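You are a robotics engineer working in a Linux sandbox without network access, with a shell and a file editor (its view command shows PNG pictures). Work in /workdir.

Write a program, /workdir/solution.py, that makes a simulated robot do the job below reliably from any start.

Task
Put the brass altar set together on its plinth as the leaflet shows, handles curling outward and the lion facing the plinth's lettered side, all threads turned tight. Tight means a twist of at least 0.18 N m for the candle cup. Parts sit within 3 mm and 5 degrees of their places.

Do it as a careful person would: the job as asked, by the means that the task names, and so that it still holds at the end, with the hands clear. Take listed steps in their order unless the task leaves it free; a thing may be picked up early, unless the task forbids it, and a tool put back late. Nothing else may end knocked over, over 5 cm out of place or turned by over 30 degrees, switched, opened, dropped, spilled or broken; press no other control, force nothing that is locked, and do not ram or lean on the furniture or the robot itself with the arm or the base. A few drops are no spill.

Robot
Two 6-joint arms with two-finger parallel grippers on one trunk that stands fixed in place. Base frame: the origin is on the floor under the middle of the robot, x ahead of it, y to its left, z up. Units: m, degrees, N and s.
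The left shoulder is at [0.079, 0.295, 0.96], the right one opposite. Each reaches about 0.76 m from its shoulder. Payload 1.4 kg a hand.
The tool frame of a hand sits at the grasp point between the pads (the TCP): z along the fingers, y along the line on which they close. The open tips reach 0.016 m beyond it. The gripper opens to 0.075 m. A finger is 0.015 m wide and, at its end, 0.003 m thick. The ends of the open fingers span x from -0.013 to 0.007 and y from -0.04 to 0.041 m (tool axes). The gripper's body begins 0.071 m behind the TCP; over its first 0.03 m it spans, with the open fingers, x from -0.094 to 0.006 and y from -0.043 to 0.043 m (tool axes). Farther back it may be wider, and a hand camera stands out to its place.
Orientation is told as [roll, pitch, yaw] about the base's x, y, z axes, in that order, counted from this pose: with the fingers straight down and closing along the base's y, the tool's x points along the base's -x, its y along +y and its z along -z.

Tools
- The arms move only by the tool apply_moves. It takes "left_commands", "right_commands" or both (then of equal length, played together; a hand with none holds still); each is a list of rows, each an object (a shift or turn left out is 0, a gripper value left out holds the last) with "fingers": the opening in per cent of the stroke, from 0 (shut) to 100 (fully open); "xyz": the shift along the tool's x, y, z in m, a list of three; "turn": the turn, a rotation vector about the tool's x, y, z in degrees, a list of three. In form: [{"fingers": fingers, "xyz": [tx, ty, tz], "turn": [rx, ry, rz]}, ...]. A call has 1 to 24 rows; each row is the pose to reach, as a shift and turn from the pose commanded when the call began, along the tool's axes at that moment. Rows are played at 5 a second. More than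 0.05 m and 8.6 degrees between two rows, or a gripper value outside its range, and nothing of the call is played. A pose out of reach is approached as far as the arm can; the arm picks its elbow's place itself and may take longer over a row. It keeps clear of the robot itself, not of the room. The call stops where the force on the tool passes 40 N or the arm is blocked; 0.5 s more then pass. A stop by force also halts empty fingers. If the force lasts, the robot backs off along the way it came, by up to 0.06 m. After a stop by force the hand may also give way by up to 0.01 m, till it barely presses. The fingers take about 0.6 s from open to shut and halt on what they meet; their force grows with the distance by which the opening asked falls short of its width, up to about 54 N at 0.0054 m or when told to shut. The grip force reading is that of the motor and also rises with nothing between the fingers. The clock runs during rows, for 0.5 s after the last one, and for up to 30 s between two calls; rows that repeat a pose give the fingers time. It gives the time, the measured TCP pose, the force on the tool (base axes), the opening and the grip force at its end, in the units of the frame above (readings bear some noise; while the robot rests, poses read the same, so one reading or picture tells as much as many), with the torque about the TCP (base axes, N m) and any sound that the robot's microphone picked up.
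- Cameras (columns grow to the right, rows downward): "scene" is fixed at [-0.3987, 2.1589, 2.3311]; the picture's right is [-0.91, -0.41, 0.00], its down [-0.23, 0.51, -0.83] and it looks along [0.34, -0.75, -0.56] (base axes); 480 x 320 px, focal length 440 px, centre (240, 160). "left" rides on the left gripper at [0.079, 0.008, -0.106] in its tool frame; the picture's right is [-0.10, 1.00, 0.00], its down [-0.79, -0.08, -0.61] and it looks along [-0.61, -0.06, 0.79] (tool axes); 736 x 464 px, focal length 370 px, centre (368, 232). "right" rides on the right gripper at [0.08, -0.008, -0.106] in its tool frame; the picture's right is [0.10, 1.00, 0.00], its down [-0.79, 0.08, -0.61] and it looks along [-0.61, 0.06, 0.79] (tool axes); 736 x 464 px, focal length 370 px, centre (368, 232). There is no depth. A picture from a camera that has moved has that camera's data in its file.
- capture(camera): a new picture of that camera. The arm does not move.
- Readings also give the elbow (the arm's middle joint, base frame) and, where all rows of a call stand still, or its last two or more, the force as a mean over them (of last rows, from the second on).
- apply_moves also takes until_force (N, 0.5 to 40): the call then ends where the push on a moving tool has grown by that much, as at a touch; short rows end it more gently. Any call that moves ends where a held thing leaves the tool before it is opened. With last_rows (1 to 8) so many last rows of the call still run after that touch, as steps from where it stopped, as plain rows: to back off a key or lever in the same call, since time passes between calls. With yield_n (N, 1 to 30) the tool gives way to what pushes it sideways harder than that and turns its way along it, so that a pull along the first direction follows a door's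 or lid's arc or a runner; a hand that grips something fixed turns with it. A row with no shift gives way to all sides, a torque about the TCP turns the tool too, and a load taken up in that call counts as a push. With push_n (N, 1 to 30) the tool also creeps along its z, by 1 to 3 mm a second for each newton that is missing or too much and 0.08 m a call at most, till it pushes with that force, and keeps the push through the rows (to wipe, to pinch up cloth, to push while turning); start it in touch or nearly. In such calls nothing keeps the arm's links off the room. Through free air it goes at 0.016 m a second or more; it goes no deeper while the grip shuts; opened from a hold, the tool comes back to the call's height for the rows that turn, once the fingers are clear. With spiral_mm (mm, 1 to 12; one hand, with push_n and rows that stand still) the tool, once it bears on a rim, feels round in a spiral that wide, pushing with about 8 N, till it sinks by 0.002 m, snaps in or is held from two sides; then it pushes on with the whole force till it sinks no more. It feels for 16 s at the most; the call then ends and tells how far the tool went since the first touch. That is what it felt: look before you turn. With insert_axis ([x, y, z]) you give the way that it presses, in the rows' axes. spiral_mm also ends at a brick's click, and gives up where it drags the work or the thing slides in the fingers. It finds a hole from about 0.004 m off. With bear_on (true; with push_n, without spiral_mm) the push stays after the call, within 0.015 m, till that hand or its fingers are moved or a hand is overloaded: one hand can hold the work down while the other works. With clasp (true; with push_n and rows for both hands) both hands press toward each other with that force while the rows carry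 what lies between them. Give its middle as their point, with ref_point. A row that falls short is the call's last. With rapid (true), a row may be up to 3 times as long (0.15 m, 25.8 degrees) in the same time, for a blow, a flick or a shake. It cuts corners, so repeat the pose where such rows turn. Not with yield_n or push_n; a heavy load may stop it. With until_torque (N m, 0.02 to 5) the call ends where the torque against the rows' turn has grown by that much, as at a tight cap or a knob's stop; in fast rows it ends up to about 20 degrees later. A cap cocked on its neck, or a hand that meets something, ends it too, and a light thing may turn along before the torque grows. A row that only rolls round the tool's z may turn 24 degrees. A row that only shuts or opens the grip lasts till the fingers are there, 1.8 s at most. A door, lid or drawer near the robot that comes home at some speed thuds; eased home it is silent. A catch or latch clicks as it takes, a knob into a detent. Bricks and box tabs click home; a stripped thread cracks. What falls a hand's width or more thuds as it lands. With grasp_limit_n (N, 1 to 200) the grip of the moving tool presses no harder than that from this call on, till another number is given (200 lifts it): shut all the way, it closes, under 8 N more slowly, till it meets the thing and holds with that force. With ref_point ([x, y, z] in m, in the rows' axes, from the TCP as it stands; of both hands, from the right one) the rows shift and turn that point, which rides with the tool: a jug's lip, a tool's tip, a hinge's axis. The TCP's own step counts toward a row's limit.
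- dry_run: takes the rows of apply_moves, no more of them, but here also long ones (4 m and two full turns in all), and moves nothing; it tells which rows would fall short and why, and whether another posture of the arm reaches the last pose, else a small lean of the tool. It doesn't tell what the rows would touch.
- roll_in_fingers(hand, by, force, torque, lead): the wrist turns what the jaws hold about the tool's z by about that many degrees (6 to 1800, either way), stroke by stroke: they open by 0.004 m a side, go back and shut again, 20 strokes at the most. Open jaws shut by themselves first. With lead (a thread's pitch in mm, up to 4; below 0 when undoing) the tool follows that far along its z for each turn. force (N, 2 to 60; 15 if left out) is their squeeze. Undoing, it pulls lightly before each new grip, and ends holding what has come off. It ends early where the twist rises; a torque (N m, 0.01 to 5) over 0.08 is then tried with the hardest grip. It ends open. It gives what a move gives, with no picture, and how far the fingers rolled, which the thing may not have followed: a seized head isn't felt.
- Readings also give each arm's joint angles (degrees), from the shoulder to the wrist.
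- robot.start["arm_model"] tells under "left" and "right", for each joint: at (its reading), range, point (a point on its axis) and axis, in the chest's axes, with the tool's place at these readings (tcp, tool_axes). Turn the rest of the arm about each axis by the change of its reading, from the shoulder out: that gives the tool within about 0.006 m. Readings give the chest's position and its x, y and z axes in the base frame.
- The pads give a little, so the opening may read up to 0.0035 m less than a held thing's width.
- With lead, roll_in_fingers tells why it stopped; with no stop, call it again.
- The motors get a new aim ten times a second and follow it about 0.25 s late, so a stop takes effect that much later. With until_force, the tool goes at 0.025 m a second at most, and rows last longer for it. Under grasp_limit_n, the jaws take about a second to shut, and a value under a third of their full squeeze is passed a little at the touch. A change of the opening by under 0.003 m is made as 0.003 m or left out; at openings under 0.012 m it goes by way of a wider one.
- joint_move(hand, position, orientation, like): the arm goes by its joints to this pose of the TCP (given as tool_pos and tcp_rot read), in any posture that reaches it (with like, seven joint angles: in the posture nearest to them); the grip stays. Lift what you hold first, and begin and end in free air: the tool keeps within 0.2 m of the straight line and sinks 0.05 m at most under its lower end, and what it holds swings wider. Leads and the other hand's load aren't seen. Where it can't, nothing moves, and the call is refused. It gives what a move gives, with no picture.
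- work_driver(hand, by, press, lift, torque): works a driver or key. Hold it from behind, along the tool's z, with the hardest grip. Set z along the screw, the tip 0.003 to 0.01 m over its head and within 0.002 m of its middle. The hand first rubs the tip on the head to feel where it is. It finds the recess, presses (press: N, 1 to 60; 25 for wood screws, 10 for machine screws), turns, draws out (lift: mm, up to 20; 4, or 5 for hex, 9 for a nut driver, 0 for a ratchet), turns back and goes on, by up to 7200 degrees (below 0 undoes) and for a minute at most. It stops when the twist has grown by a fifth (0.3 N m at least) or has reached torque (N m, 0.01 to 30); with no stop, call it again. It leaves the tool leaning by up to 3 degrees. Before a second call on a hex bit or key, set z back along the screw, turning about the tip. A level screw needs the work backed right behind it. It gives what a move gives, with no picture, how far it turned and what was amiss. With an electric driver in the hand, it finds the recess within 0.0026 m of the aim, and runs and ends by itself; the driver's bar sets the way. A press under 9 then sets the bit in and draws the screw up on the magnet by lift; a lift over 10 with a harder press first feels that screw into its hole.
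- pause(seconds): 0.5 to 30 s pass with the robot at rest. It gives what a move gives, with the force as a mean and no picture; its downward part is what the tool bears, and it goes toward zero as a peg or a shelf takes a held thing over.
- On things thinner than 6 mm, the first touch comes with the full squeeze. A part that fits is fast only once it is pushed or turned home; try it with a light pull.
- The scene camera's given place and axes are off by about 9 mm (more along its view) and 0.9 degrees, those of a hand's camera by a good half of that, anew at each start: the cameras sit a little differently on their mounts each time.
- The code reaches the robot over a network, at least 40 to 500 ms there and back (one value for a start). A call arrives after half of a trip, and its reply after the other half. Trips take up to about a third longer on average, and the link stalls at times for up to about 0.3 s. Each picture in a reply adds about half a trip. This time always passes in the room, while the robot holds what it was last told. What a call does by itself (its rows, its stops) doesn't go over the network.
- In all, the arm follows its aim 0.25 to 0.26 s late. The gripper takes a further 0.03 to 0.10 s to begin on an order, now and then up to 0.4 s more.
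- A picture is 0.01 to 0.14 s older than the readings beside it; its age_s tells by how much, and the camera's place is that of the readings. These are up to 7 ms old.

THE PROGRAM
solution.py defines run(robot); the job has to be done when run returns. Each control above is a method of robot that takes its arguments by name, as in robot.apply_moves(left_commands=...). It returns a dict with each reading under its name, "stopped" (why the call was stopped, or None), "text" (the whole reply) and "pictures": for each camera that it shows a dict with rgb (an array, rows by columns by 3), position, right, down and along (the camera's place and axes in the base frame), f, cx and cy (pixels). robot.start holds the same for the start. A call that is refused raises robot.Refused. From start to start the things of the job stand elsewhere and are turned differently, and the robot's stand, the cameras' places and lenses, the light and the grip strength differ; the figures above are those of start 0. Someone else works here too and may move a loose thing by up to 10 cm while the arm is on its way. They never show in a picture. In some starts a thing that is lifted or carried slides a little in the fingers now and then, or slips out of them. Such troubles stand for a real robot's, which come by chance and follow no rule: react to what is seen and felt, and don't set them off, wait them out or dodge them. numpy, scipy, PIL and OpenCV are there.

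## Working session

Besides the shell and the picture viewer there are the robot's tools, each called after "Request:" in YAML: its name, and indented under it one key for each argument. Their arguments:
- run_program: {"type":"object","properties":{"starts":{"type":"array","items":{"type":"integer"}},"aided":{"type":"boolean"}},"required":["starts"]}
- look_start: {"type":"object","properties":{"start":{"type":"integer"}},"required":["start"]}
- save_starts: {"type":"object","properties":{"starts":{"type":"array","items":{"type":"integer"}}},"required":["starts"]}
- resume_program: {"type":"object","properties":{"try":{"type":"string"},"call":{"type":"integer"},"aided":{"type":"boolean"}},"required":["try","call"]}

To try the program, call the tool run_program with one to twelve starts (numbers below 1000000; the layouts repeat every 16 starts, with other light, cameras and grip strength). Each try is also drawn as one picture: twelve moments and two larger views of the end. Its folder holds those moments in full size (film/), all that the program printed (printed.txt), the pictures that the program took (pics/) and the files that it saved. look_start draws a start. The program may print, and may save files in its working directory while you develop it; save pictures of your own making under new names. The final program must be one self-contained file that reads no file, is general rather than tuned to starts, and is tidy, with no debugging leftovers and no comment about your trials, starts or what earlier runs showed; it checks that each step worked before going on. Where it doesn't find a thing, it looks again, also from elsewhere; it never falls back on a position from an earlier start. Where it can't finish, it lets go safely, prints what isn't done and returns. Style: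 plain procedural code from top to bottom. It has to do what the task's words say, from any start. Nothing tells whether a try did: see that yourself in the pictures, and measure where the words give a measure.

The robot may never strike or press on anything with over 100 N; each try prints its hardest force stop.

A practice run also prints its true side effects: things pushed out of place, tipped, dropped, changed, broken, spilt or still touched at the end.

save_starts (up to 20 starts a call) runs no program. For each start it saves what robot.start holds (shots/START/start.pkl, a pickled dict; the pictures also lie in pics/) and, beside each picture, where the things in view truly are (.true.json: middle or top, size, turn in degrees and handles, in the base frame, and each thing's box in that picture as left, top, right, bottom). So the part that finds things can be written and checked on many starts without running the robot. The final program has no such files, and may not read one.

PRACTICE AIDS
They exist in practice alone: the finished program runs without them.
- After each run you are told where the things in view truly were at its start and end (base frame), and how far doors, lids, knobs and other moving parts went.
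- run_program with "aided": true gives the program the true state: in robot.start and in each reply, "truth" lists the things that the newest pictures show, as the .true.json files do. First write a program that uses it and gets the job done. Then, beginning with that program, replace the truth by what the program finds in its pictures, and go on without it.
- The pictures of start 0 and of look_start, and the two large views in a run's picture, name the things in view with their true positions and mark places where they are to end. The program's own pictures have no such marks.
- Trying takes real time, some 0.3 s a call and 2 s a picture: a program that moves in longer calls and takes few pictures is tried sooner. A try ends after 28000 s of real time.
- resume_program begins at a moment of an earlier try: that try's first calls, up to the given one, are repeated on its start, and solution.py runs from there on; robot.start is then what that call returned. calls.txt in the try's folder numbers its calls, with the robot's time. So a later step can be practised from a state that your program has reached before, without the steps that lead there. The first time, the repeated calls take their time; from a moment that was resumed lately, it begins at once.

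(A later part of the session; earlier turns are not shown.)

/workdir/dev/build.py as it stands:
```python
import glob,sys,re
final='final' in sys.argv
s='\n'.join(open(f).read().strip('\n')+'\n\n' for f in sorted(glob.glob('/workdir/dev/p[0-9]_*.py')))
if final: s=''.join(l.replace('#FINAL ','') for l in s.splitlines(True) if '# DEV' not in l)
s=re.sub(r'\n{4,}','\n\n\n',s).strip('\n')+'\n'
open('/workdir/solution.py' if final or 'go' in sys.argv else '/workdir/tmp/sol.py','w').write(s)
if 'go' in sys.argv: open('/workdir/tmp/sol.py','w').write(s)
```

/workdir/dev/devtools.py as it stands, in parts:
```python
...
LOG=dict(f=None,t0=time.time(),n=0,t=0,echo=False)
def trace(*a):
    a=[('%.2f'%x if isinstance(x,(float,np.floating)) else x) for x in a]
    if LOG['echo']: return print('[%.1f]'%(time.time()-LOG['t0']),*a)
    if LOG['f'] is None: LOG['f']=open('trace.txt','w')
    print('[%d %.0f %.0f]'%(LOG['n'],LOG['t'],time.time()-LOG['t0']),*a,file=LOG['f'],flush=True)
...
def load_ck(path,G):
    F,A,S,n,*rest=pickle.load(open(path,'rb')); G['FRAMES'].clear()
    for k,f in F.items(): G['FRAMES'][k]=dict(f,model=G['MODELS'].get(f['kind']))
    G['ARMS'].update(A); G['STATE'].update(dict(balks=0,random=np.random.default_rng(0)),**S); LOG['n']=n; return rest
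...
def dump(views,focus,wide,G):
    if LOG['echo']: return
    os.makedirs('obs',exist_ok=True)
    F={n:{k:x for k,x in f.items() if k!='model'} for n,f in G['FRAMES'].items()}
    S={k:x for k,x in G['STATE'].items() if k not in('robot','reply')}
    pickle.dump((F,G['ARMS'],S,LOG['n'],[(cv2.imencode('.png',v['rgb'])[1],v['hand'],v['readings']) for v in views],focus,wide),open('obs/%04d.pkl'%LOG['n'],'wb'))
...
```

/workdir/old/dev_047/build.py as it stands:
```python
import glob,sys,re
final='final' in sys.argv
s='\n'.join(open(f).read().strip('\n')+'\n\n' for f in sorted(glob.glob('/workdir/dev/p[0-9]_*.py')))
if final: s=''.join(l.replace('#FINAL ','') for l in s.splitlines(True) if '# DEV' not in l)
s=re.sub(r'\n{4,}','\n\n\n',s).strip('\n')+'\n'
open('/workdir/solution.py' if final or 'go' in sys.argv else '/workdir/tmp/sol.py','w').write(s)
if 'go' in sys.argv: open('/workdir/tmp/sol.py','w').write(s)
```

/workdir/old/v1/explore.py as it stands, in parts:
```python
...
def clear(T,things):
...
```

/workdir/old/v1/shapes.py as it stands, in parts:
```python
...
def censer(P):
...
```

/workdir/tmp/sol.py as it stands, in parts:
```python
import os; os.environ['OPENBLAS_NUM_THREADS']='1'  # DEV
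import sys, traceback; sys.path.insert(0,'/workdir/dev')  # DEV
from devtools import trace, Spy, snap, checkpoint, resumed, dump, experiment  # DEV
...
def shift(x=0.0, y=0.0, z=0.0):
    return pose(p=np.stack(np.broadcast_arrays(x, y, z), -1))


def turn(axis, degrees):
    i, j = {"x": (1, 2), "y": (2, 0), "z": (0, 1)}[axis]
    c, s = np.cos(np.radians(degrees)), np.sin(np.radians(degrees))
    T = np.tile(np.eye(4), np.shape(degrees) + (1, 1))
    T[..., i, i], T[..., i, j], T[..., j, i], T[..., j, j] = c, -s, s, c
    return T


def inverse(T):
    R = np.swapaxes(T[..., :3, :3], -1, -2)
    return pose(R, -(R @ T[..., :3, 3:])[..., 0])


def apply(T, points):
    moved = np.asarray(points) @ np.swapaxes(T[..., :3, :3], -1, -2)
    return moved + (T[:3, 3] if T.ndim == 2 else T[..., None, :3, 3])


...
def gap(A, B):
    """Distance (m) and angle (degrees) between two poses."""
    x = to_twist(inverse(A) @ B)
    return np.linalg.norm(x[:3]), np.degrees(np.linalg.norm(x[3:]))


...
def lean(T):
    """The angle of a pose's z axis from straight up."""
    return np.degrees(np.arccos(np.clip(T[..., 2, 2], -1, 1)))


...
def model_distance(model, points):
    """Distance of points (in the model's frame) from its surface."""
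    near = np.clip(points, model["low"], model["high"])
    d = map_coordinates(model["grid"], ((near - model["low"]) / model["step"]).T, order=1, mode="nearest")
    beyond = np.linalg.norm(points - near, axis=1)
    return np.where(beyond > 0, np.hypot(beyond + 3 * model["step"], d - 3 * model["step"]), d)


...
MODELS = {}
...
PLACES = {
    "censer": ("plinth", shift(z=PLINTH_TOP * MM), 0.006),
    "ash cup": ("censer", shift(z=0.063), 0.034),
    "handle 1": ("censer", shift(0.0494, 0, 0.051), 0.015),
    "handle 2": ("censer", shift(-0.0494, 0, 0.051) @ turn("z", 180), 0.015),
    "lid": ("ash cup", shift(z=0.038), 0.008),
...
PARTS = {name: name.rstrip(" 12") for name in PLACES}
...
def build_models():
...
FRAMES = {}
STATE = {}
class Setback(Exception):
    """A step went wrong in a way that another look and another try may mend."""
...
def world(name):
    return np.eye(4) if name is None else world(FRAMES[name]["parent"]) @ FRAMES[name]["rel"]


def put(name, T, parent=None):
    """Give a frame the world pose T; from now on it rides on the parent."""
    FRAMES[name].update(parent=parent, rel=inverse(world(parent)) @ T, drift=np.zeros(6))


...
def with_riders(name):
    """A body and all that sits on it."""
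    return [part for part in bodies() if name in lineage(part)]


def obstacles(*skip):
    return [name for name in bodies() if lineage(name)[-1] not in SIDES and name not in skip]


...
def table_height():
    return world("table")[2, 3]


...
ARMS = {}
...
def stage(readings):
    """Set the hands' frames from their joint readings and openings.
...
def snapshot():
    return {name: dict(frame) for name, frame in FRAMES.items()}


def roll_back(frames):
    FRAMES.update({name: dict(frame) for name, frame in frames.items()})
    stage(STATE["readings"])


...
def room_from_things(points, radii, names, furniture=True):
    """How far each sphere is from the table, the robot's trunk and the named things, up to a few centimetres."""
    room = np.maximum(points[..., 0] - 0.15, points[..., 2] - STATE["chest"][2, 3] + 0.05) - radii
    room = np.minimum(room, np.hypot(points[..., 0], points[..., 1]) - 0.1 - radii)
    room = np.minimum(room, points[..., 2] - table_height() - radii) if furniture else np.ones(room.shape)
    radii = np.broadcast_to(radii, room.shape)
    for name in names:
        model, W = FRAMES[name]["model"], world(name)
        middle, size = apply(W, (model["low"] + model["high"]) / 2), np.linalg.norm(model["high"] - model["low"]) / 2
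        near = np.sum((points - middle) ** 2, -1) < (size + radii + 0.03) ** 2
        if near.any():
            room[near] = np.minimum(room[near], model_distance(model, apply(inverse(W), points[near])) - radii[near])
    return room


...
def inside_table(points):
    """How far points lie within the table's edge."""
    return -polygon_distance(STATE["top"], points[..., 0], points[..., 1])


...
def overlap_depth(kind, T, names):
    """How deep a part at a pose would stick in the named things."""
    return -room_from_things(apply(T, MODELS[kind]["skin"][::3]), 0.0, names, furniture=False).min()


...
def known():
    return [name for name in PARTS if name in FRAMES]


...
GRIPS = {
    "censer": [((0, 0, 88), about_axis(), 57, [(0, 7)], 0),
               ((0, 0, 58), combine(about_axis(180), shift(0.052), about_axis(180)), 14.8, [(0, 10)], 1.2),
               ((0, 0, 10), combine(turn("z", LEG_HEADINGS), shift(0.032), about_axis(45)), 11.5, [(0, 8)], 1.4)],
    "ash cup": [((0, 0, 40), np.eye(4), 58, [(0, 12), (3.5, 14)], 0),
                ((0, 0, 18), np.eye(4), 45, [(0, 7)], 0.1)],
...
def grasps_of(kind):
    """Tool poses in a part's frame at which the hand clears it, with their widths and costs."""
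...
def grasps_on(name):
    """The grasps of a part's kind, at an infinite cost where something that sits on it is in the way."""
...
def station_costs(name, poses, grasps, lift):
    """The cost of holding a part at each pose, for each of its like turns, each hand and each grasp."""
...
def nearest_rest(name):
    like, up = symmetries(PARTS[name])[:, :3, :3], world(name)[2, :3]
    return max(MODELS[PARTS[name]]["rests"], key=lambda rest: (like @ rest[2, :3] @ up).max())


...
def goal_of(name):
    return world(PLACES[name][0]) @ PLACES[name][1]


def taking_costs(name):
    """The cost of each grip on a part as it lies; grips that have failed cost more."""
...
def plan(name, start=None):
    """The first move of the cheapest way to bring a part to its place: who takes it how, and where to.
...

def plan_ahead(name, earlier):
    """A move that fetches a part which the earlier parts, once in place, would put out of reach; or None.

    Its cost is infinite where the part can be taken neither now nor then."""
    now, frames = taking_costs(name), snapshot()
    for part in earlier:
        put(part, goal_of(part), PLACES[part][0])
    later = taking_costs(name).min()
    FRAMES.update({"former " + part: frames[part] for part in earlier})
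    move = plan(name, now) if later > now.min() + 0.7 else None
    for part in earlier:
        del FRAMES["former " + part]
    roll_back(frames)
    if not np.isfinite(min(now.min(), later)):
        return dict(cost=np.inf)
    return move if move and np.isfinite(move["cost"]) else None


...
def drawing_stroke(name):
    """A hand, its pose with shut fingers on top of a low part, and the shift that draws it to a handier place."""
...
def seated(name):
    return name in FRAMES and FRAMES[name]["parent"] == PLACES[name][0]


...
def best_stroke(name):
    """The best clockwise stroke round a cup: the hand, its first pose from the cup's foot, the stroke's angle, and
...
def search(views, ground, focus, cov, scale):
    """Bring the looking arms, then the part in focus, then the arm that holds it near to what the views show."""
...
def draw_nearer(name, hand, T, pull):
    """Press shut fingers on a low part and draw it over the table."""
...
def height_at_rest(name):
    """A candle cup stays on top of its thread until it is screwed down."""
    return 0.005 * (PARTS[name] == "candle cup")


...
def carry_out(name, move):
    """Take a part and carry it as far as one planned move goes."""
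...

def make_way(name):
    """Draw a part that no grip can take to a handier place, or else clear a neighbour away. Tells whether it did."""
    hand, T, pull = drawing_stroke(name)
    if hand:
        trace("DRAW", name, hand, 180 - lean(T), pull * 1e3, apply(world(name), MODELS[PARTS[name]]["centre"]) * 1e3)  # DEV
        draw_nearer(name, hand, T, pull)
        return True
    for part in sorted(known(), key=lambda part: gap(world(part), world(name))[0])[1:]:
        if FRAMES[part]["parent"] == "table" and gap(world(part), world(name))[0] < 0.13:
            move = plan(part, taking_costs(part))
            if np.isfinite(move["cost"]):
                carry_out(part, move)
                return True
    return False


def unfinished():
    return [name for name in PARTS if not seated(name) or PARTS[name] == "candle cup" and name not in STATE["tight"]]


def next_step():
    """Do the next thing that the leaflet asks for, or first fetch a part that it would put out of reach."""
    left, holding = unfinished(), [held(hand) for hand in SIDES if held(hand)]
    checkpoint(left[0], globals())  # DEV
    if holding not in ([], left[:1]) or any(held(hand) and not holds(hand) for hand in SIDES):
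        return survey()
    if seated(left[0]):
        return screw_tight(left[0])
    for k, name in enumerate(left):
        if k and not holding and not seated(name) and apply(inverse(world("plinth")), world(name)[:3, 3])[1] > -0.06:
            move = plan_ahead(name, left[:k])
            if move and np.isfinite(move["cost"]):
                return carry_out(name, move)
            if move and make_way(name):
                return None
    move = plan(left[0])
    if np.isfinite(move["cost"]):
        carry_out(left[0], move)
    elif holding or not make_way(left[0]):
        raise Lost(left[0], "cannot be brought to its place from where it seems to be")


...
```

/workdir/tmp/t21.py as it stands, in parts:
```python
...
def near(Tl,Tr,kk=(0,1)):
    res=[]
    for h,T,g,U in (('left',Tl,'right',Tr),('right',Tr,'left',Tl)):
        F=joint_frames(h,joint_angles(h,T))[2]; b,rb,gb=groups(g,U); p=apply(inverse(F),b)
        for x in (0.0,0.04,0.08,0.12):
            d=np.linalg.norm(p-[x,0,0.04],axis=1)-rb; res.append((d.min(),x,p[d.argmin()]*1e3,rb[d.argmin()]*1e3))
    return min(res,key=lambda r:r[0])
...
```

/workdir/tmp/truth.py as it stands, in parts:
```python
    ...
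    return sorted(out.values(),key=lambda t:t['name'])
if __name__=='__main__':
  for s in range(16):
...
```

```bash
cd /workdir; nproc; cat > tmp/t43.py <<'E'
# displacement of parts between checkpoints around setbacks
import os; os.environ['OPENBLAS_NUM_THREADS']='1'
import sys,glob,re,time; sys.path.insert(0,'tmp'); sys.path.insert(0,'dev')
import sol, devtools, numpy as np
from sol import *
G=vars(sol); devtools.LOG['echo']=True
build_models()
for d in sorted(glob.glob('runs/0*_start*')):
    if int(d[5:8])<29 or int(d[5:8]) in (35,36,40,41,42,43,45,46) or not os.path.exists(d+'/trace.txt'): continue
    L=open(d+'/trace.txt').read().split('\n'); cks=sorted(int(os.path.basename(f)[:4]) for f in glob.glob(d+'/ck/*'))
    mv=None
    for l in L:
        m=re.match(r'\[(\d+) .*?\] (.*)',l)
        if not m: continue
        n,b=int(m[1]),m[2]
        if b.startswith('MOVE'): mv=re.match(r'MOVE (.*?) (left|right)',b)[1]; n0=n; closed=None
        if b.startswith('closed') and mv: closed=n
        if b.startswith('SETBACK') and mv and re.search('left the|not where|not quite',b):
            a=[c for c in cks if c>=n]
            if not a: continue
            try:
                devtools.load_ck(d+'/ck/%04d.pkl'%n0,G); stage(STATE['readings']); A=world(mv)
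                devtools.load_ck(d+'/ck/%04d.pkl'%a[0],G); stage(STATE['readings']); B=world(mv)
            except Exception as e: print(d,mv,'?',e); continue
            c=MODELS[PARTS[mv]]['centre']; pa,pb=apply(A,c),apply(B,c)
            print(d[5:],'%-14s'%mv,'closed+%s'%(n-closed) if closed else 'before ',pa.round(3),'->',(1e3*(pb-pa)).round(0),'lean %.0f>%.0f turn %.0f'%(lean(A),lean(B),gap(A,B)[1]),'plinth-rel',(1e3*apply(inverse(world('plinth')),pb)[:2]).round(0),b[-30:] if 'stopped' not in b else 'left the tool')
E
python3 tmp/t43.py
```

```text
2
029_start16 censer         closed+3 [0.65 0.49 0.79] -> [ -5. -58.  63.] lean 0>2 turn 3 plinth-rel [-281.   74.] left the tool
029_start16 censer         before  [0.65 0.43 0.85] -> [-137.   54.  -70.] lean 2>110 turn 134 plinth-rel [-337.  -61.] he censer has left the fingers
029_start16 censer         closed+3 [0.51 0.49 0.78] -> [56. 25. -1.] lean 110>74 turn 40 plinth-rel [-362.   -5.] nser is not where it should be
029_start16 drip pan 2     before  [0.4  0.01 0.74] -> [ 31. -91.   0.] lean 0>0 turn 2 plinth-rel [ 234. -153.] an 2 is not where it should be
029_start31 candle cup 2   closed+3 [0.33 0.51 0.75] -> [  4. -15.  52.] lean 79>73 turn 13 plinth-rel [-363. -157.] left the tool
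029_start31 candle cup 2   before  [0.34 0.5  0.81] -> [-15.  21. -52.] lean 73>79 turn 28 plinth-rel [-385. -171.] dle cup 2 has left the fingers
029_start34 candle cup 1   closed+42 [ 0.48 -0.21  0.75] -> [ 53.  96. 156.] lean 79>0 turn 104 plinth-rel [131.  -1.] up 1 is not where it should be
030_start17 candle cup 1   closed+36 [0.39 0.06 0.76] -> [172.   6. 152.] lean 0>0 turn 105 plinth-rel [130.   0.] up 1 is not where it should be
030_start17 candle cup 1   closed+69 [0.39 0.06 0.76] -> [172.   6. 153.] lean 0>0 turn 105 plinth-rel [130.   0.] up 1 is not where it should be
030_start17 candle cup 1   closed+93 [0.39 0.06 0.76] -> [172.   7. 152.] lean 0>0 turn 105 plinth-rel [130.   0.] up 1 is not where it should be
030_start17 candle cup 1   closed+125 [0.39 0.06 0.76] -> [172.   6. 152.] lean 0>0 turn 105 plinth-rel [130.   0.] up 1 is not where it should be
030_start17 candle cup 1   closed+155 [0.39 0.06 0.76] -> [173.   6. 153.] lean 0>0 turn 105 plinth-rel [130.   0.] up 1 is not where it should be
030_start17 candle cup 1   closed+176 [0.39 0.06 0.76] -> [172.   6. 153.] lean 0>0 turn 105 plinth-rel [130.   0.] up 1 is not where it should be
030_start17 candle cup 1   closed+204 [0.39 0.06 0.76] -> [172.   7. 152.] lean 0>0 turn 105 plinth-rel [130.   0.] up 1 is not where it should be
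030_start17 candle cup 1   closed+229 [0.39 0.06 0.76] -> [173.   6. 153.] lean 0>0 turn 105 plinth-rel [130.   0.] up 1 is not where it should be
030_start19 ash cup        closed+3 [0.51 0.42 0.77] -> [  6. -26.  70.] lean 0>2 turn 2 plinth-rel [-243.   11.] left the tool
030_start22 handle 2       before  [0.62 0.45 0.75] -> [69. 45.  0.] lean 90>90 turn 3 plinth-rel [-349.  138.] le 2 is not where it should be
030_start22 candle cup 1   before  [0.45 0.17 0.76] -> [-1. -1. -0.] lean 79>79 turn 0 plinth-rel [ -23. -108.] up 1 is not where it should be
030_start22 candle cup 1   before  [0.45 0.17 0.75] -> [-1. -0.  0.] lean 79>79 turn 0 plinth-rel [ -23. -108.] up 1 is not where it should be
030_start22 candle cup 1   before  [0.45 0.17 0.75] -> [1. 0. 0.] lean 79>79 turn 0 plinth-rel [ -23. -108.] up 1 is not where it should be
030_start22 candle cup 1   before  [0.45 0.17 0.75] -> [ 0. -1.  0.] lean 79>79 turn 0 plinth-rel [ -23. -108.] up 1 is not where it should be
030_start22 candle cup 1   before  [0.45 0.17 0.75] -> [0. 2. 0.] lean 79>79 turn 0 plinth-rel [ -25. -108.] up 1 is not where it should be
030_start22 candle cup 1   before  [0.45 0.17 0.75] -> [ 1. -0. -0.] lean 79>79 turn 1 plinth-rel [ -25. -107.] up 1 is not where it should be
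032_start29 drip pan 1     closed+3 [ 0.48 -0.32  0.74] -> [ 67.  63. 106.] lean 0>4 turn 17 plinth-rel [377. -11.] left the tool
033_start32 drip pan 1     before  [ 0.5  -0.12  0.74] -> [-41. -37.   0.] lean 0>0 turn 2 plinth-rel [ 310. -121.] an 1 is not where it should be
033_start33 candle cup 2   closed+9 [0.43 0.45 0.75] -> [ 119. -173.  154.] lean 79>23 turn 103 plinth-rel [-78.  -3.] up 2 is not where it should be
033_start35 candlestick 1  closed+3 [ 0.55 -0.33  0.77] -> [ 2. 97. 54.] lean 0>0 turn 7 plinth-rel [385.  40.] left the tool
044_start38 handle 2       before  [0.62 0.45 0.75] -> [-65. -15.   0.] lean 90>90 turn 0 plinth-rel [-288.    3.] le 2 is not where it should be
044_start39 handle 2       closed+3 [0.55 0.34 0.75] -> [-91.  51.  47.] lean 90>86 turn 31 plinth-rel [-263. -239.] left the tool
044_start43 censer         before  [0.67 0.51 0.79] -> [119.   2.  -7.] lean 1>110 turn 136 plinth-rel [-301.  335.] nser is not where it should be
044_start44 candle cup 2   closed+4 [0.61 0.15 0.76] -> [ 64. -10.  -0.] lean 79>79 turn 46 plinth-rel [-57. 211.] up 2 is not where it should be
044_start44 candle cup 2   closed+5 [0.61 0.15 0.76] -> [ 64. -10.  -0.] lean 79>79 turn 46 plinth-rel [-57. 211.] left the tool
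044_start50 candlestick 2  closed+3 [ 0.67 -0.05  0.77] -> [-6. 28. 91.] lean 0>3 turn 3 plinth-rel [ 38. 130.] left the tool
044_start50 candle cup 2   closed+4 [0.47 0.24 0.76] -> [-7. -1. 36.] lean 79>78 turn 1 plinth-rel [-220.  -72.] left the tool
047_start41 censer         before  [0.61 0.4  0.79] -> [ 45. -20.  -0.] lean 0>0 turn 0 plinth-rel [-311.  183.] nser is not where it should be
047_start45 ash cup        before  [0.43 0.34 0.77] -> [-35.  55.  -0.] lean 0>0 turn 0 plinth-rel [-284. -150.]  cup is not where it should be
047_start46 drip pan 1     before  [ 0.45 -0.09  0.74] -> [  6. -80.   1.] lean 1>0 turn 3 plinth-rel [367. -48.] an 1 is not where it should be
047_start47 lid            closed+3 [0.53 0.49 0.76] -> [ -2. -22.  83.] lean 0>2 turn 5 plinth-rel [-339.   32.] left the tool
047_start51 drip pan 1     before  [ 0.49 -0.15  0.74] -> [-85.  13.   0.] lean 0>0 turn 1 plinth-rel [ 291. -101.] an 1 is not where it should be
047_start53 lid            before  [0.41 0.36 0.76] -> [-7. 66. -0.] lean 0>0 turn 6 plinth-rel [-328. -126.]  lid is not where it should be
047_start55 candle cup 1   before  [ 0.52 -0.23  0.76] -> [ 51. -30.  -0.] lean 79>79 turn 41 plinth-rel [332.  35.] up 1 is not where it should be
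048_start56 ash cup        before  [0.28 0.39 0.77] -> [41. 42.  0.] lean 0>0 turn 2 plinth-rel [-205. -153.]  cup is not where it should be
048_start60 ash cup        closed+3 [0.35 0.3  0.77] -> [ 46. -14.  80.] lean 0>4 turn 9 plinth-rel [-203.  -67.] left the tool
048_start60 handle 2       closed+3 [0.34 0.42 0.75] -> [ 115. -281.  169.] lean 90>1 turn 97 plinth-rel [-57. -14.] left the tool
048_start60 drip pan 2     closed+4 [ 0.58 -0.16  0.74] -> [-10.  36. 123.] lean 0>2 turn 6 plinth-rel [206. 106.] left the tool
048_start62 drip pan 2     closed+1 [0.66 0.1  0.74] -> [-2.  1. 20.] lean 0>0 turn 0 plinth-rel [104. 151.] left the tool
048_start62 handle 2       before  [0.41 0.29 0.75] -> [-1. -1.  5.] lean 92>92 turn 0 plinth-rel [-85. -92.] left the tool
048_start62 drip pan 1     closed+3 [ 0.45 -0.09  0.75] -> [ 38.  72. 184.] lean 0>7 turn 15 plinth-rel [214. -17.] left the tool
048_start67 handle 1       closed+1 [0.66 0.1  0.75] -> [-6. -0.  0.] lean 90>90 turn 12 plinth-rel [ 45. 148.]  handle 1 has left the fingers
048_start75 censer         before  [0.67 0.51 0.79] -> [-41.  92.   0.] lean 1>0 turn 3 plinth-rel [-406.  183.] nser is not where it should be
```

```bash
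cd /workdir; ls tmp/st*.pkl | wc -l; cat > tmp/mc.py <<'E'
# offline Monte Carlo of the planning logic. mc.py base S... | mc.py run KIND SEED REPS S...
import os; os.environ['OPENBLAS_NUM_THREADS']='1'
import sys,pickle,time,importlib.util,types,copy
sys.path.insert(0,'/workdir/dev')
import numpy as np, devtools
spec=importlib.util.spec_from_file_location('S',os.environ.get('SOL','/workdir/tmp/sol.py')); S=importlib.util.module_from_spec(spec); spec.loader.exec_module(S)
globals().update({k:v for k,v in vars(S).items() if not k.startswith('__')})
devtools.LOG['echo']=True; S.trace=lambda *a:None
build_models(); LOG=[]; rng=np.random.default_rng(0)
def state(): return copy.deepcopy(({n:{k:x for k,x in f.items() if k!='model'} for n,f in FRAMES.items()},ARMS,{k:x for k,x in STATE.items() if k not in('robot','reply')}))
def load(st):
    F,A,X=copy.deepcopy(st); FRAMES.clear()
    for k,f in F.items(): FRAMES[k]=dict(f,model=MODELS.get(f['kind']))
    ARMS.update(A); STATE.update(X); stage(STATE['readings'])
def short(n): return n.replace('candlestick ','st').replace('candle cup ','cup').replace('drip pan ','pan').replace('handle ','h')
HOOK=[None]
class Done(Exception): pass
def carry(n,m):
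    if HOOK[0]: HOOK[0](n,m)
    g=m['grip']; LOG.append('%s:%s%.1f>%s'%(short(n),g['hand'][0].upper(),m['cost'],m['to'][0]))
    if m['to']=='place':
        put(n,goal_of(n)@shift(z=height_at_rest(n)),PLACES[n][0])
    elif m['to']=='table': put(n,m['pose'],'table')
    else:
        k=m['taker']; put(n,world(k['hand'])@inverse(k['grasp']),k['hand']); ARMS[k['hand']].update(width=k['width'],opening=k['width'])
def draw(n,h,T,pull):
    LOG.append('DRAW '+short(n)); put(n,shift(*pull*rng.uniform(0.4,0.9))@world(n),'table')
def screw(n):
    if best_stroke(n)[0] is None: raise Setback('no stroke')
    STATE['tight'].add(n)
def surv(): raise Setback('survey')
S.carry_out,S.draw_nearer,S.screw_tight,S.survey=carry,draw,screw,surv
S.holds=lambda h:True
def flow(steps=40):
    for _ in range(steps):
        if not unfinished(): return True
        try: S.next_step()
        except Done: return True
        except Setback as e: LOG.append('FAIL '+str(e)[:40]); return False
    LOG.append('FAIL steps'); return False
CK={0:'048_start64',1:'048_start65',2:'048_start66',3:'048_start67',4:'047_start52',5:'047_start53',6:'047_start54',7:'047_start55',8:'048_start56',9:'048_start57',10:'048_start58',11:'048_start75',12:'048_start60',13:'048_start61',14:'048_start62',15:'048_start63'}
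def first(s):
    import glob
    devtools.load_ck(sorted(glob.glob('/workdir/runs/%s/ck/*.pkl'%CK[s]))[0],vars(S)); stage(STATE['readings'])
def free(n,T):
    k=PARTS[n]; return overlap_depth(k,T,obstacles(n))<-0.002 and inside_table(apply(T,MODELS[k]['skin'])).min()>0.003
TAG=os.environ.get('TAG','a')
if __name__=='__main__' and sys.argv[1]=='base':
    for s in map(int,sys.argv[2:]):
        first(s); LOG.clear(); sts=[]; t0=time.time()
        HOOK[0]=lambda n,m: FRAMES[n]['parent']=='table' and sts.append((n,state(),m))
        ok=flow(); print(s,ok,round(time.time()-t0),' '.join(LOG),flush=True)
        pickle.dump(sts,open('/workdir/tmp/mc_%s_%d.pkl'%(TAG,s),'wb'))
if __name__=='__main__' and sys.argv[1]=='run':
    kind,seed,reps=sys.argv[2],int(sys.argv[3]),int(sys.argv[4]); tot=bad=0
    for s in map(int,sys.argv[5:]):
        for i,(n,st,m) in enumerate(pickle.load(open('/workdir/tmp/mc_%s_%d.pkl'%(TAG,s),'rb'))):
            for r in range(reps):
                load(st); rng=np.random.default_rng([seed,s,i,r]); k=PARTS[n]; c=apply(world(n),MODELS[k]['centre']); W=world(n)
                for _ in range(300):
                    if kind=='shove': T=shift(*apply(turn('z',rng.uniform(0,360)),[rng.uniform(0.05,0.1),0,0]))@W
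                    else:
                        goal=m['pose'][:3,3]; p=c[:2]+rng.uniform(0,1)**2*(goal-c)[:2]+rng.normal(0,0.06 if k=='candle cup' else 0.025,2)
                        rests=MODELS[k]['rests']; rest=nearest_rest(n) if rng.uniform()<0.5 else rests[rng.integers(len(rests))]
                        T=shift(*p,table_height())@turn('z',rng.uniform(0,360))@rest
                    if free(n,T): break
                else: continue
                put(n,T,'table'); tot+=1
                if taking_costs(n).min()<0.8 and (kind=='shove' or lean(T)<1 and k!='handle'): continue
                LOG.clear(); t0=time.time(); c=apply(T,MODELS[k]['centre']); st1=state()
                def hook(x,m):
                    if x==n: LOG.append('%s %.1f'%(m['to'],m['cost'])); raise Done()
                HOOK[0]=hook; ok=flow(14); bad+=not ok
                if not ok: pickle.dump((n,st1),open('/workdir/tmp/bad/%s_%s_%d_%d_%d_%d.pkl'%(TAG,kind,seed,s,i,r),'wb'))
                if not ok or len(LOG)>1: print('ok ' if ok else 'BAD',s,i,r,short(n),'lean %.0f'%lean(T),c[:2].round(2),(1e3*apply(inverse(world('plinth')),c)[:2]).round(0),round(time.time()-t0),'s',' '.join(LOG),flush=True)
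        print('layout',s,'bad',bad,'of',tot,flush=True)
E
mkdir -p tmp/bad; cp tmp/sol.py tmp/sol_a.py
(SOL=tmp/sol_a.py python3 tmp/mc.py base 0 1 2 3 4 5 6 7 > tmp/b0.txt 2>&1 &) ; SOL=tmp/sol_a.py timeout 570 python3 tmp/mc.py base 8 9 10 11 12 13 14 15 > tmp/b1.txt 2>&1; cat tmp/b0.txt tmp/b1.txt
```

```text
16
0 True 96 DRAW cup1 DRAW cup1 DRAW cup1 cup1:L5.6>t censer:L0.1>p ash cup:L0.2>p h1:L2.4>o h1:R0.5>p h2:L3.5>t h2:L1.8>p lid:L0.1>p st1:R0.6>p st2:L0.9>p pan1:L0.3>p pan2:L0.3>p cup1:L0.4>p cup2:L0.2>p
1 True 131 censer:L1.3>t censer:L0.3>p ash cup:L0.2>p h1:L2.4>o h1:R0.5>p h2:L2.7>p lid:L1.1>t lid:L0.1>p st1:R0.6>p st2:L1.7>p pan1:L0.3>p pan2:L0.3>p cup1:L1.3>t cup1:R0.2>p cup2:L1.4>t cup2:L0.2>p
2 True 20 censer:L0.0>p ash cup:L0.5>p h1:L2.1>o h1:R0.1>p h2:R2.1>o h2:L0.1>p lid:L0.0>p st1:R0.7>p st2:R1.2>p pan1:R0.3>p pan2:R0.6>p cup1:R0.3>p cup2:L1.3>p
3 True 155 cup2:L1.1>t censer:L0.0>p ash cup:L0.2>p h1:L3.2>o h1:R0.2>p h2:L2.7>p lid:L0.0>p st1:R0.5>p st2:R1.5>p pan1:R0.3>p pan2:L0.3>p cup1:L1.3>t cup1:R0.2>p cup2:L0.0>p
4 True 18 DRAW pan2 censer:L0.3>p ash cup:L0.2>p h1:R2.2>o h1:L0.2>p h2:L1.8>p lid:L0.4>p st1:R0.5>p st2:L0.6>p pan1:R0.4>p pan2:R1.8>t pan2:L0.3>p cup1:R0.2>p cup2:L0.2>p
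8 True 24 censer:L0.0>p ash cup:L0.2>p h1:L2.2>o h1:R0.1>p h2:L3.8>o h2:R1.4>t h2:L0.4>p lid:L1.3>p st1:R0.5>p st2:L0.6>p pan1:L0.3>p pan2:L0.3>p cup1:L0.2>p cup2:L0.7>p
9 True 78 censer:L0.3>p ash cup:L0.2>p h1:L2.2>o h1:R0.2>p h2:L1.6>p lid:L1.1>t lid:R0.1>p st1:R0.3>p st2:R0.7>p pan1:R0.3>p pan2:R0.4>p cup1:R0.2>p cup2:L1.3>t cup2:R0.2>p
10 True 107 cup2:L1.5>t censer:L0.2>p ash cup:L0.2>p h1:R2.2>o h1:L0.1>p h2:R1.5>p lid:L0.0>p st1:R0.5>p st2:R1.3>p pan1:R0.3>p pan2:L0.3>p cup1:R0.7>p cup2:L0.3>p
11 True 25 censer:L1.0>t censer:L0.0>p ash cup:L0.2>p h1:R2.1>o h1:L0.1>p h2:L2.3>p lid:L0.9>p st1:R0.5>p st2:L0.7>p pan1:R0.3>p pan2:L0.3>p cup1:L0.3>p cup2:L0.2>p
12 True 25 censer:L0.0>p ash cup:L0.2>p h1:L2.0>o h1:R0.1>p h2:L2.0>p lid:L1.1>t lid:R0.1>p st1:R0.1>p st2:R0.7>p pan1:L0.3>p pan2:R0.7>p cup1:R0.3>p cup2:L0.6>p
13 True 24 lid:L1.6>t censer:L1.0>t censer:L0.0>p ash cup:L0.2>p h1:R2.6>o h1:L0.4>p h2:L3.3>t h2:L1.6>p lid:R0.6>p st1:R0.5>p st2:R1.3>p pan1:R0.3>p pan2:L0.3>p cup1:R0.3>p cup2:L0.3>p
14 True 32 pan2:L1.7>t censer:L1.1>t censer:L0.0>p ash cup:L0.2>p h1:L2.2>o h1:R0.3>p h2:L2.4>p lid:L1.1>t lid:L0.1>p st1:R0.5>p st2:L0.6>p pan1:L0.3>p pan2:L0.3>p cup1:R0.2>p cup2:L0.3>p
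15 True 111 DRAW h2 cup2:L1.4>t censer:L0.1>p ash cup:L0.2>p h1:R2.1>o h1:L0.2>p h2:L3.4>t h2:R1.5>p lid:L1.1>p st1:R0.3>p st2:L0.7>p pan1:R0.3>p pan2:L0.3>p cup1:R0.3>p cup2:L0.2>p
```

```bash
cd /workdir; sleep 120; tail -3 tmp/b0.txt; (SOL=tmp/sol_a.py nohup python3 tmp/mc.py run shove 1 3 0 1 2 3 4 5 6 7 > tmp/r0.txt 2>&1 &) ; (SOL=tmp/sol_a.py nohup python3 tmp/mc.py run shove 1 3 8 9 10 11 12 13 14 15 > tmp/r1.txt 2>&1 &); sleep 440; cat tmp/r0.txt tmp/r1.txt
```

```text
3 True 155 cup2:L1.1>t censer:L0.0>p ash cup:L0.2>p h1:L3.2>o h1:R0.2>p h2:L2.7>p lid:L0.0>p st1:R0.5>p st2:R1.5>p pan1:R0.3>p pan2:L0.3>p cup1:L1.3>t cup1:R0.2>p cup2:L0.0>p
4 True 18 DRAW pan2 censer:L0.3>p ash cup:L0.2>p h1:R2.2>o h1:L0.2>p h2:L1.8>p lid:L0.4>p st1:R0.5>p st2:L0.6>p pan1:R0.4>p pan2:R1.8>t pan2:L0.3>p cup1:R0.2>p cup2:L0.2>p
5 True 89 censer:L0.0>p ash cup:L0.2>p h1:L2.2>o h1:R0.2>p h2:R2.1>o h2:L0.2>p lid:L0.1>p st1:R0.7>p st2:L1.1>p pan1:R0.3>p pan2:R1.5>t pan2:L0.3>p cup1:R0.2>p cup2:R1.4>t cup2:L0.0>p
ok  0 0 0 cup1 lean 79 [0.75 0.17] [-18. 168.] 115 s DRAW cup1 DRAW cup1 table 5.6
ok  0 0 1 cup1 lean 79 [0.72 0.15] [  1. 143.] 78 s DRAW cup1 table 5.6
layout 0 bad 0 of 39
layout 1 bad 0 of 84
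BAD 2 1 0 ash cup lean 0 [0.75 0.05] [-27. 217.] 9 s st2:R1.6>t FAIL the ash cup cannot be brought to its pla
BAD 2 1 1 ash cup lean 0 [0.72 0.01] [  6. 190.] 10 s st2:R1.6>t FAIL the ash cup cannot be brought to its pla
layout 2 bad 2 of 117
ok  3 3 2 h1 lean 90 [0.71 0.04] [109. 206.] 12 s DRAW h1 DRAW h1 other hand 2.3
layout 3 bad 2 of 156
ok  4 7 2 pan1 lean 0 [ 0.76 -0.31] [424. 239.] 4 s DRAW pan1 place 0.4
ok  4 8 0 pan2 lean 0 [0.68 0.06] [ 50. 164.] 22 s DRAW pan2 DRAW pan2 DRAW pan2 place 1.7
BAD 4 8 2 pan2 lean 0 [0.64 0.06] [ 49. 125.] 8 s FAIL the drip pan 2 cannot be brought to its 
layout 4 bad 3 of 192
BAD 5 6 2 st2 lean 0 [0.75 0.02] [ 76. 211.] 6 s FAIL the candlestick 2 cannot be brought to i
layout 8 bad 0 of 36
ok  9 9 0 pan2 lean 0 [0.71 0.02] [ 55. 225.] 9 s DRAW pan2 DRAW pan2 place 1.2
ok  9 9 1 pan2 lean 0 [0.68 0.  ] [ 70. 192.] 13 s DRAW pan2 DRAW pan2 place 0.5
layout 9 bad 0 of 75
layout 10 bad 0 of 111
layout 11 bad 0 of 147
ok  12 11 0 cup2 lean 79 [0.55 0.11] [-23.  86.] 227 s DRAW cup2 DRAW cup2 DRAW cup2 place 0.9
```

```bash
cd /workdir; sleep 500; cat tmp/r0.txt tmp/r1.txt | grep -v "^layout"; tail -n1 tmp/r0.txt tmp/r1.txt; ls tmp/bad
```

```text
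ok  0 0 0 cup1 lean 79 [0.75 0.17] [-18. 168.] 115 s DRAW cup1 DRAW cup1 table 5.6
ok  0 0 1 cup1 lean 79 [0.72 0.15] [  1. 143.] 78 s DRAW cup1 table 5.6
BAD 2 1 0 ash cup lean 0 [0.75 0.05] [-27. 217.] 9 s st2:R1.6>t FAIL the ash cup cannot be brought to its pla
BAD 2 1 1 ash cup lean 0 [0.72 0.01] [  6. 190.] 10 s st2:R1.6>t FAIL the ash cup cannot be brought to its pla
ok  3 3 2 h1 lean 90 [0.71 0.04] [109. 206.] 12 s DRAW h1 DRAW h1 other hand 2.3
ok  4 7 2 pan1 lean 0 [ 0.76 -0.31] [424. 239.] 4 s DRAW pan1 place 0.4
ok  4 8 0 pan2 lean 0 [0.68 0.06] [ 50. 164.] 22 s DRAW pan2 DRAW pan2 DRAW pan2 place 1.7
BAD 4 8 2 pan2 lean 0 [0.64 0.06] [ 49. 125.] 8 s FAIL the drip pan 2 cannot be brought to its 
BAD 5 6 2 st2 lean 0 [0.75 0.02] [ 76. 211.] 6 s FAIL the candlestick 2 cannot be brought to i
ok  5 11 1 cup2 lean 79 [ 0.71 -0.1 ] [204. 178.] 191 s DRAW cup2 DRAW cup2 table 1.7
ok  9 9 0 pan2 lean 0 [0.71 0.02] [ 55. 225.] 9 s DRAW pan2 DRAW pan2 place 1.2
ok  9 9 1 pan2 lean 0 [0.68 0.  ] [ 70. 192.] 13 s DRAW pan2 DRAW pan2 place 0.5
ok  12 11 0 cup2 lean 79 [0.55 0.11] [-23.  86.] 227 s DRAW cup2 DRAW cup2 DRAW cup2 place 0.9
ok  12 11 1 cup2 lean 79 [0.68 0.19] [-109.  210.] 142 s DRAW cup2 place 1.4
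ok  13 0 0 lid lean 0 [0.77 0.17] [-43. 214.] 30 s DRAW lid DRAW lid DRAW lid DRAW lid censer:L1.0>t censer:L0.0>p ash cup:L0.2>p h1:R2.6>o h1:L0.4>p h2:R3.3>t h2:R1.4>p table 1.9
ok  13 0 1 lid lean 0 [0.73 0.15] [-28. 175.] 12 s DRAW lid DRAW lid table 1.7
ok  13 4 0 h1 lean 90 [ 0.63 -0.17] [295.  72.] 29 s DRAW h1 DRAW h1 DRAW h1 DRAW h1 table 5.3
BAD 13 9 0 st2 lean 0 [0.71 0.04] [ 82. 155.] 3 s FAIL the candlestick 2 cannot be brought to i
ok  14 0 1 pan2 lean 0 [0.71 0.18] [ 18. 200.] 9 s DRAW pan2 table 1.9
ok  14 0 2 pan2 lean 0 [0.7  0.17] [ 25. 195.] 33 s censer:L1.1>t censer:L0.0>p ash cup:L0.2>p h1:L2.2>o h1:R0.3>p h2:L2.4>p lid:L1.1>t lid:L0.1>p st1:R0.5>p st2:L0.6>p pan1:L0.3>p place 2.4
ok  15 4 0 h2 lean 90 [0.64 0.17] [-30. 137.] 25 s DRAW h2 DRAW h2 DRAW h2 table 3.4
ok  15 4 1 h2 lean 90 [0.63 0.1 ] [ 39. 127.] 27 s DRAW h2 DRAW h2 DRAW h2 table 4.4
ok  15 4 2 h2 lean 90 [0.63 0.21] [-79. 126.] 17 s DRAW h2 DRAW h2 table 4.2
==> tmp/r0.txt <==
layout 7 bad 4 of 309

==> tmp/r1.txt <==
layout 15 bad 1 of 306
a_shove_1_13_9_0.pkl
a_shove_1_2_1_0.pkl
a_shove_1_2_1_1.pkl
a_shove_1_4_8_2.pkl
a_shove_1_5_6_2.pkl
```

```bash
cd /workdir; cat > tmp/t44.py <<'E'
import sys; sys.path.insert(0,'tmp')
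from mc import *
import cProfile,pstats
first(3)
pr=cProfile.Profile(); pr.enable()
m=plan('candle cup 2',taking_costs('candle cup 2'))
pr.disable(); print(m['cost'],[ (k,len(grasps_of(k)[0]),len(MODELS[k]['rests'])) for k in GRIPS])
pstats.Stats(pr).sort_stats('cumtime').print_stats(14)
E
SOL=tmp/sol_a.py python3 tmp/t44.py 2>&1 | cut -c1-170
```

```text
1.1756441012240388 [('censer', 935, 21), ('ash cup', 189, 3), ('handle', 507, 6), ('lid', 961, 10), ('candlestick', 351, 3), ('drip pan', 98, 2), ('candle cup', 296, 3)]
         1447521 function calls (1398170 primitive calls) in 55.966 seconds

   Ordered by: cumulative time
   List reduced from 191 to 14 due to restriction <14>

   ncalls  tottime  percall  cumtime  percall filename:lineno(function)
        4    0.111    0.028   55.854   13.964 /workdir/tmp/sol_a.py:1495(station_costs)
        8    0.142    0.018   55.735    6.967 /workdir/tmp/sol_a.py:1480(stance_costs)
        1    0.008    0.008   55.578   55.578 /workdir/tmp/sol_a.py:1609(plan)
      672    0.311    0.000   53.143    0.079 /workdir/tmp/sol_a.py:921(clearance)
      674   18.704    0.028   48.186    0.071 /workdir/tmp/sol_a.py:890(room_from_things)
    25431   23.550    0.001   23.550    0.001 {method 'reduce' of 'numpy.ufunc' objects}
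     3151    0.954    0.000    5.540    0.002 /workdir/tmp/sol_a.py:212(model_distance)
      672    0.372    0.001    3.142    0.005 /workdir/tmp/sol_a.py:872(arm_spheres)
     3151    3.006    0.001    3.006    0.001 {built-in method scipy.ndimage._nd_image.geometric_transform}
       16    0.379    0.024    2.336    0.146 /workdir/tmp/sol_a.py:522(solve_joints)
    16625    2.210    0.000    2.311    0.000 /workdir/tmp/sol_a.py:49(apply)
```

```bash
cd /workdir; python3 - <<'E'
import sys
sys.path.insert(0,'tmp'); from ed import *
sub('p5_motion.py','''    radii = np.broadcast_to(radii, room.shape)
    for name in names:''','''    squares, padding = np.einsum("...i,...i", points, points), np.broadcast_to(radii, room.shape)
    for name in names:''')
sub('p5_motion.py','''        near = np.sum((points - middle) ** 2, -1) < (size + radii + 0.03) ** 2
        if near.any():
            room[near] = np.minimum(room[near], model_distance(model, apply(inverse(W), points[near])) - radii[near])''',
'''        near = squares - points @ (2 * middle) < (size + radii + 0.03) ** 2 - middle @ middle
        if near.any():
            room[near] = np.minimum(room[near], model_distance(model, apply(inverse(W), points[near])) - padding[near])''')
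sub('p9_run.py','''def make_way(name):
    """Draw a part that no grip can take to a handier place, or else clear a neighbour away. Tells whether it did."""
    hand, T, pull = drawing_stroke(name)
    if hand:
        trace("DRAW", name, hand, 180 - lean(T), pull * 1e3, apply(world(name), MODELS[PARTS[name]]["centre"]) * 1e3)  # DEV
        draw_nearer(name, hand, T, pull)
        return True
    for part in sorted(known(), key=lambda part: gap(world(part), world(name))[0])[1:]:
        if FRAMES[part]["parent"] == "table" and gap(world(part), world(name))[0] < 0.13:
            move = plan(part, taking_costs(part))
            if np.isfinite(move["cost"]):
                carry_out(part, move)
                return True
    return False
''','''def clear_away(parts):
    """Set the first of these parts aside that can be moved, or else what keeps the hands off the censer."""
    for base in parts:
        for part in [base] + [part for part in ("lid", "handle 2", "handle 1") if base == "censer" and seated(part)]:
            move = plan(part, taking_costs(part))
            if np.isfinite(move["cost"]):
                trace("CLEAR", part)  # DEV
                carry_out(part, move)
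                return True
    return False


def make_way(name):
    """Draw a part that no grip can take to a handier place, or clear away what hinders. Tells whether it did."""
    hand, T, pull = drawing_stroke(name)
    if not (hand and can_take(name, shift(*pull) @ world(name))):
        if clear_away(part for part in neighbours(name) if can_take(name, world(name), part)):
            return True
    if not hand:
        return clear_away(neighbours(name))
    trace("DRAW", name, hand, 180 - lean(T), pull * 1e3, apply(world(name), MODELS[PARTS[name]]["centre"]) * 1e3)  # DEV
    draw_nearer(name, hand, T, pull)
    return True
''')
sub('p9_run.py','''        if k and not holding and not seated(name) and apply(inverse(world("plinth")), world(name)[:3, 3])[1] > -0.06:''',
'''        if k and not holding and not seated(name) and past_front(name):''')
sub('p7_plan.py','''def plan_ahead(name, earlier):''','''def past_front(name):
    """Whether a part lies farther back than the plinth's lettered side, where the set can stand in the way."""
    return apply(inverse(world("plinth")), world(name)[:3, 3])[1] > -0.06


def neighbours(name):
    """The parts on the table or on the plinth that may keep the hands from a part, the nearest first."""
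    reach = {"table": 0.13, "plinth": 0.3 * past_front(name)}
    apart = {part: gap(world(part), world(name))[0] for part in known() if part != name}
    return [part for part in sorted(apart, key=apart.get) if apart[part] < reach.get(FRAMES[part]["parent"], 0)]


def can_take(name, T, absent=None):
    """Whether a part could be taken at a pose, were another part and what sits on that not there."""
    frames = snapshot()
    for part in with_riders(absent):
        del FRAMES[part]
    costs = station_costs(name, T[None], grasps_on(name), 0.025)
    roll_back(frames)
    return np.isfinite(costs.min())


def plan_ahead(name, earlier):''')
sub('p7_plan.py','''    move = plan(name, now) if later > now.min() + 0.7 else None''','''    move = plan(name, now) if later > min(now.min() + 0.7, 1.2) else None''')
sub('p7_plan.py','''would put out of reach; or None.''','''would leave hard to take; or None.''')
E
python3 dev/build.py; cp tmp/sol.py tmp/sol_b.py; cat > tmp/t45.py <<'E'
import sys,glob; sys.path.insert(0,'tmp')
from mc import *
import mc
def go(tag,n):
    LOG.clear(); t0=time.time(); c=apply(world(n),MODELS[PARTS[n]]['centre'])
    def hook(x,m):
        if x==n and m['to']=='place': LOG.append('%s %.1f'%(m['to'],m['cost'])); raise Done()
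    HOOK[0]=hook; ok=flow(30); print(tag,ok,n,c.round(2),round(time.time()-t0),' '.join(LOG),flush=True)
if sys.argv[1]=='67':
  for ck in ('0190','0239','0392'):
    devtools.load_ck('runs/048_start67/ck/%s.pkl'%ck,vars(S)); stage(STATE['readings']); go(ck,'handle 1')
else:
  for f in sys.argv[1:]:
    n,st=pickle.load(open(f,'rb')); load(st); go(f[8:],n)
E
(SOL=tmp/sol_b.py python3 tmp/t45.py 67 > tmp/r0.txt 2>&1 &); SOL=tmp/sol_b.py timeout 570 python3 tmp/t45.py tmp/bad/a_*; cat tmp/r0.txt
```

```text
a_shove_1_13_9_0.pkl True candlestick 2 [0.71 0.04 0.77] 5 st1:R2.0>t st2:R4.5>t st1:R0.5>p st2:R1.5>t place 0.4
a_shove_1_2_1_0.pkl False ash cup [0.75 0.05 0.77] 72 st2:R1.6>t censer:L1.0>t censer:L0.0>p censer:L1.0>t censer:L0.0>p censer:L1.0>t censer:L0.0>p censer:L1.0>t censer:L0.0>p censer:L1.0>t censer:L0.0>p censer:L1.0>t censer:L0.0>p censer:L1.0>t censer:L0.0>p censer:L1.0>t censer:L0.0>p censer:L1.0>t censer:L0.0>p censer:L1.0>t censer:L0.0>p censer:L1.0>t censer:L0.0>p censer:L1.0>t censer:L0.0>p censer:L1.0>t censer:L0.0>p censer:L1.0>t censer:L0.0>p censer:L1.0>t FAIL steps
a_shove_1_2_1_1.pkl False ash cup [0.72 0.01 0.77] 74 st2:R1.6>t censer:L1.0>t censer:L0.0>p censer:L1.0>t censer:L0.0>p censer:L1.0>t censer:L0.0>p censer:L1.0>t censer:L0.0>p censer:L1.0>t censer:L0.0>p censer:L1.0>t censer:L0.0>p censer:L1.0>t censer:L0.0>p censer:L1.0>t censer:L0.0>p censer:L1.0>t censer:L0.0>p censer:L1.0>t censer:L0.0>p censer:L1.0>t censer:L0.0>p censer:L1.0>t censer:L0.0>p censer:L1.0>t censer:L0.0>p censer:L1.0>t censer:L0.0>p censer:L1.0>t FAIL steps
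a_shove_1_4_8_2.pkl True drip pan 2 [0.64 0.06 0.74] 19 lid:L1.0>t censer:L1.2>t pan2:L1.7>t censer:L0.1>p lid:L0.0>p place 0.3
a_shove_1_5_6_2.pkl True candlestick 2 [0.75 0.02 0.77] 9 censer:L5.9>t st2:L2.4>t censer:L2.5>p place 0.2
0190 True handle 1 [0.65 0.1  0.75] 12 censer:L1.1>t h1:L4.2>t censer:L0.1>p h1:R2.2>o place 0.2
0239 True handle 1 [0.63 0.12 0.75] 10 censer:L1.1>t h1:L4.0>t censer:L0.1>p h1:R2.2>o place 0.2
0392 True handle 1 [0.62 0.15 0.75] 10 censer:L1.1>t h1:L4.0>t censer:L0.1>p h1:R2.2>o place 0.2
```

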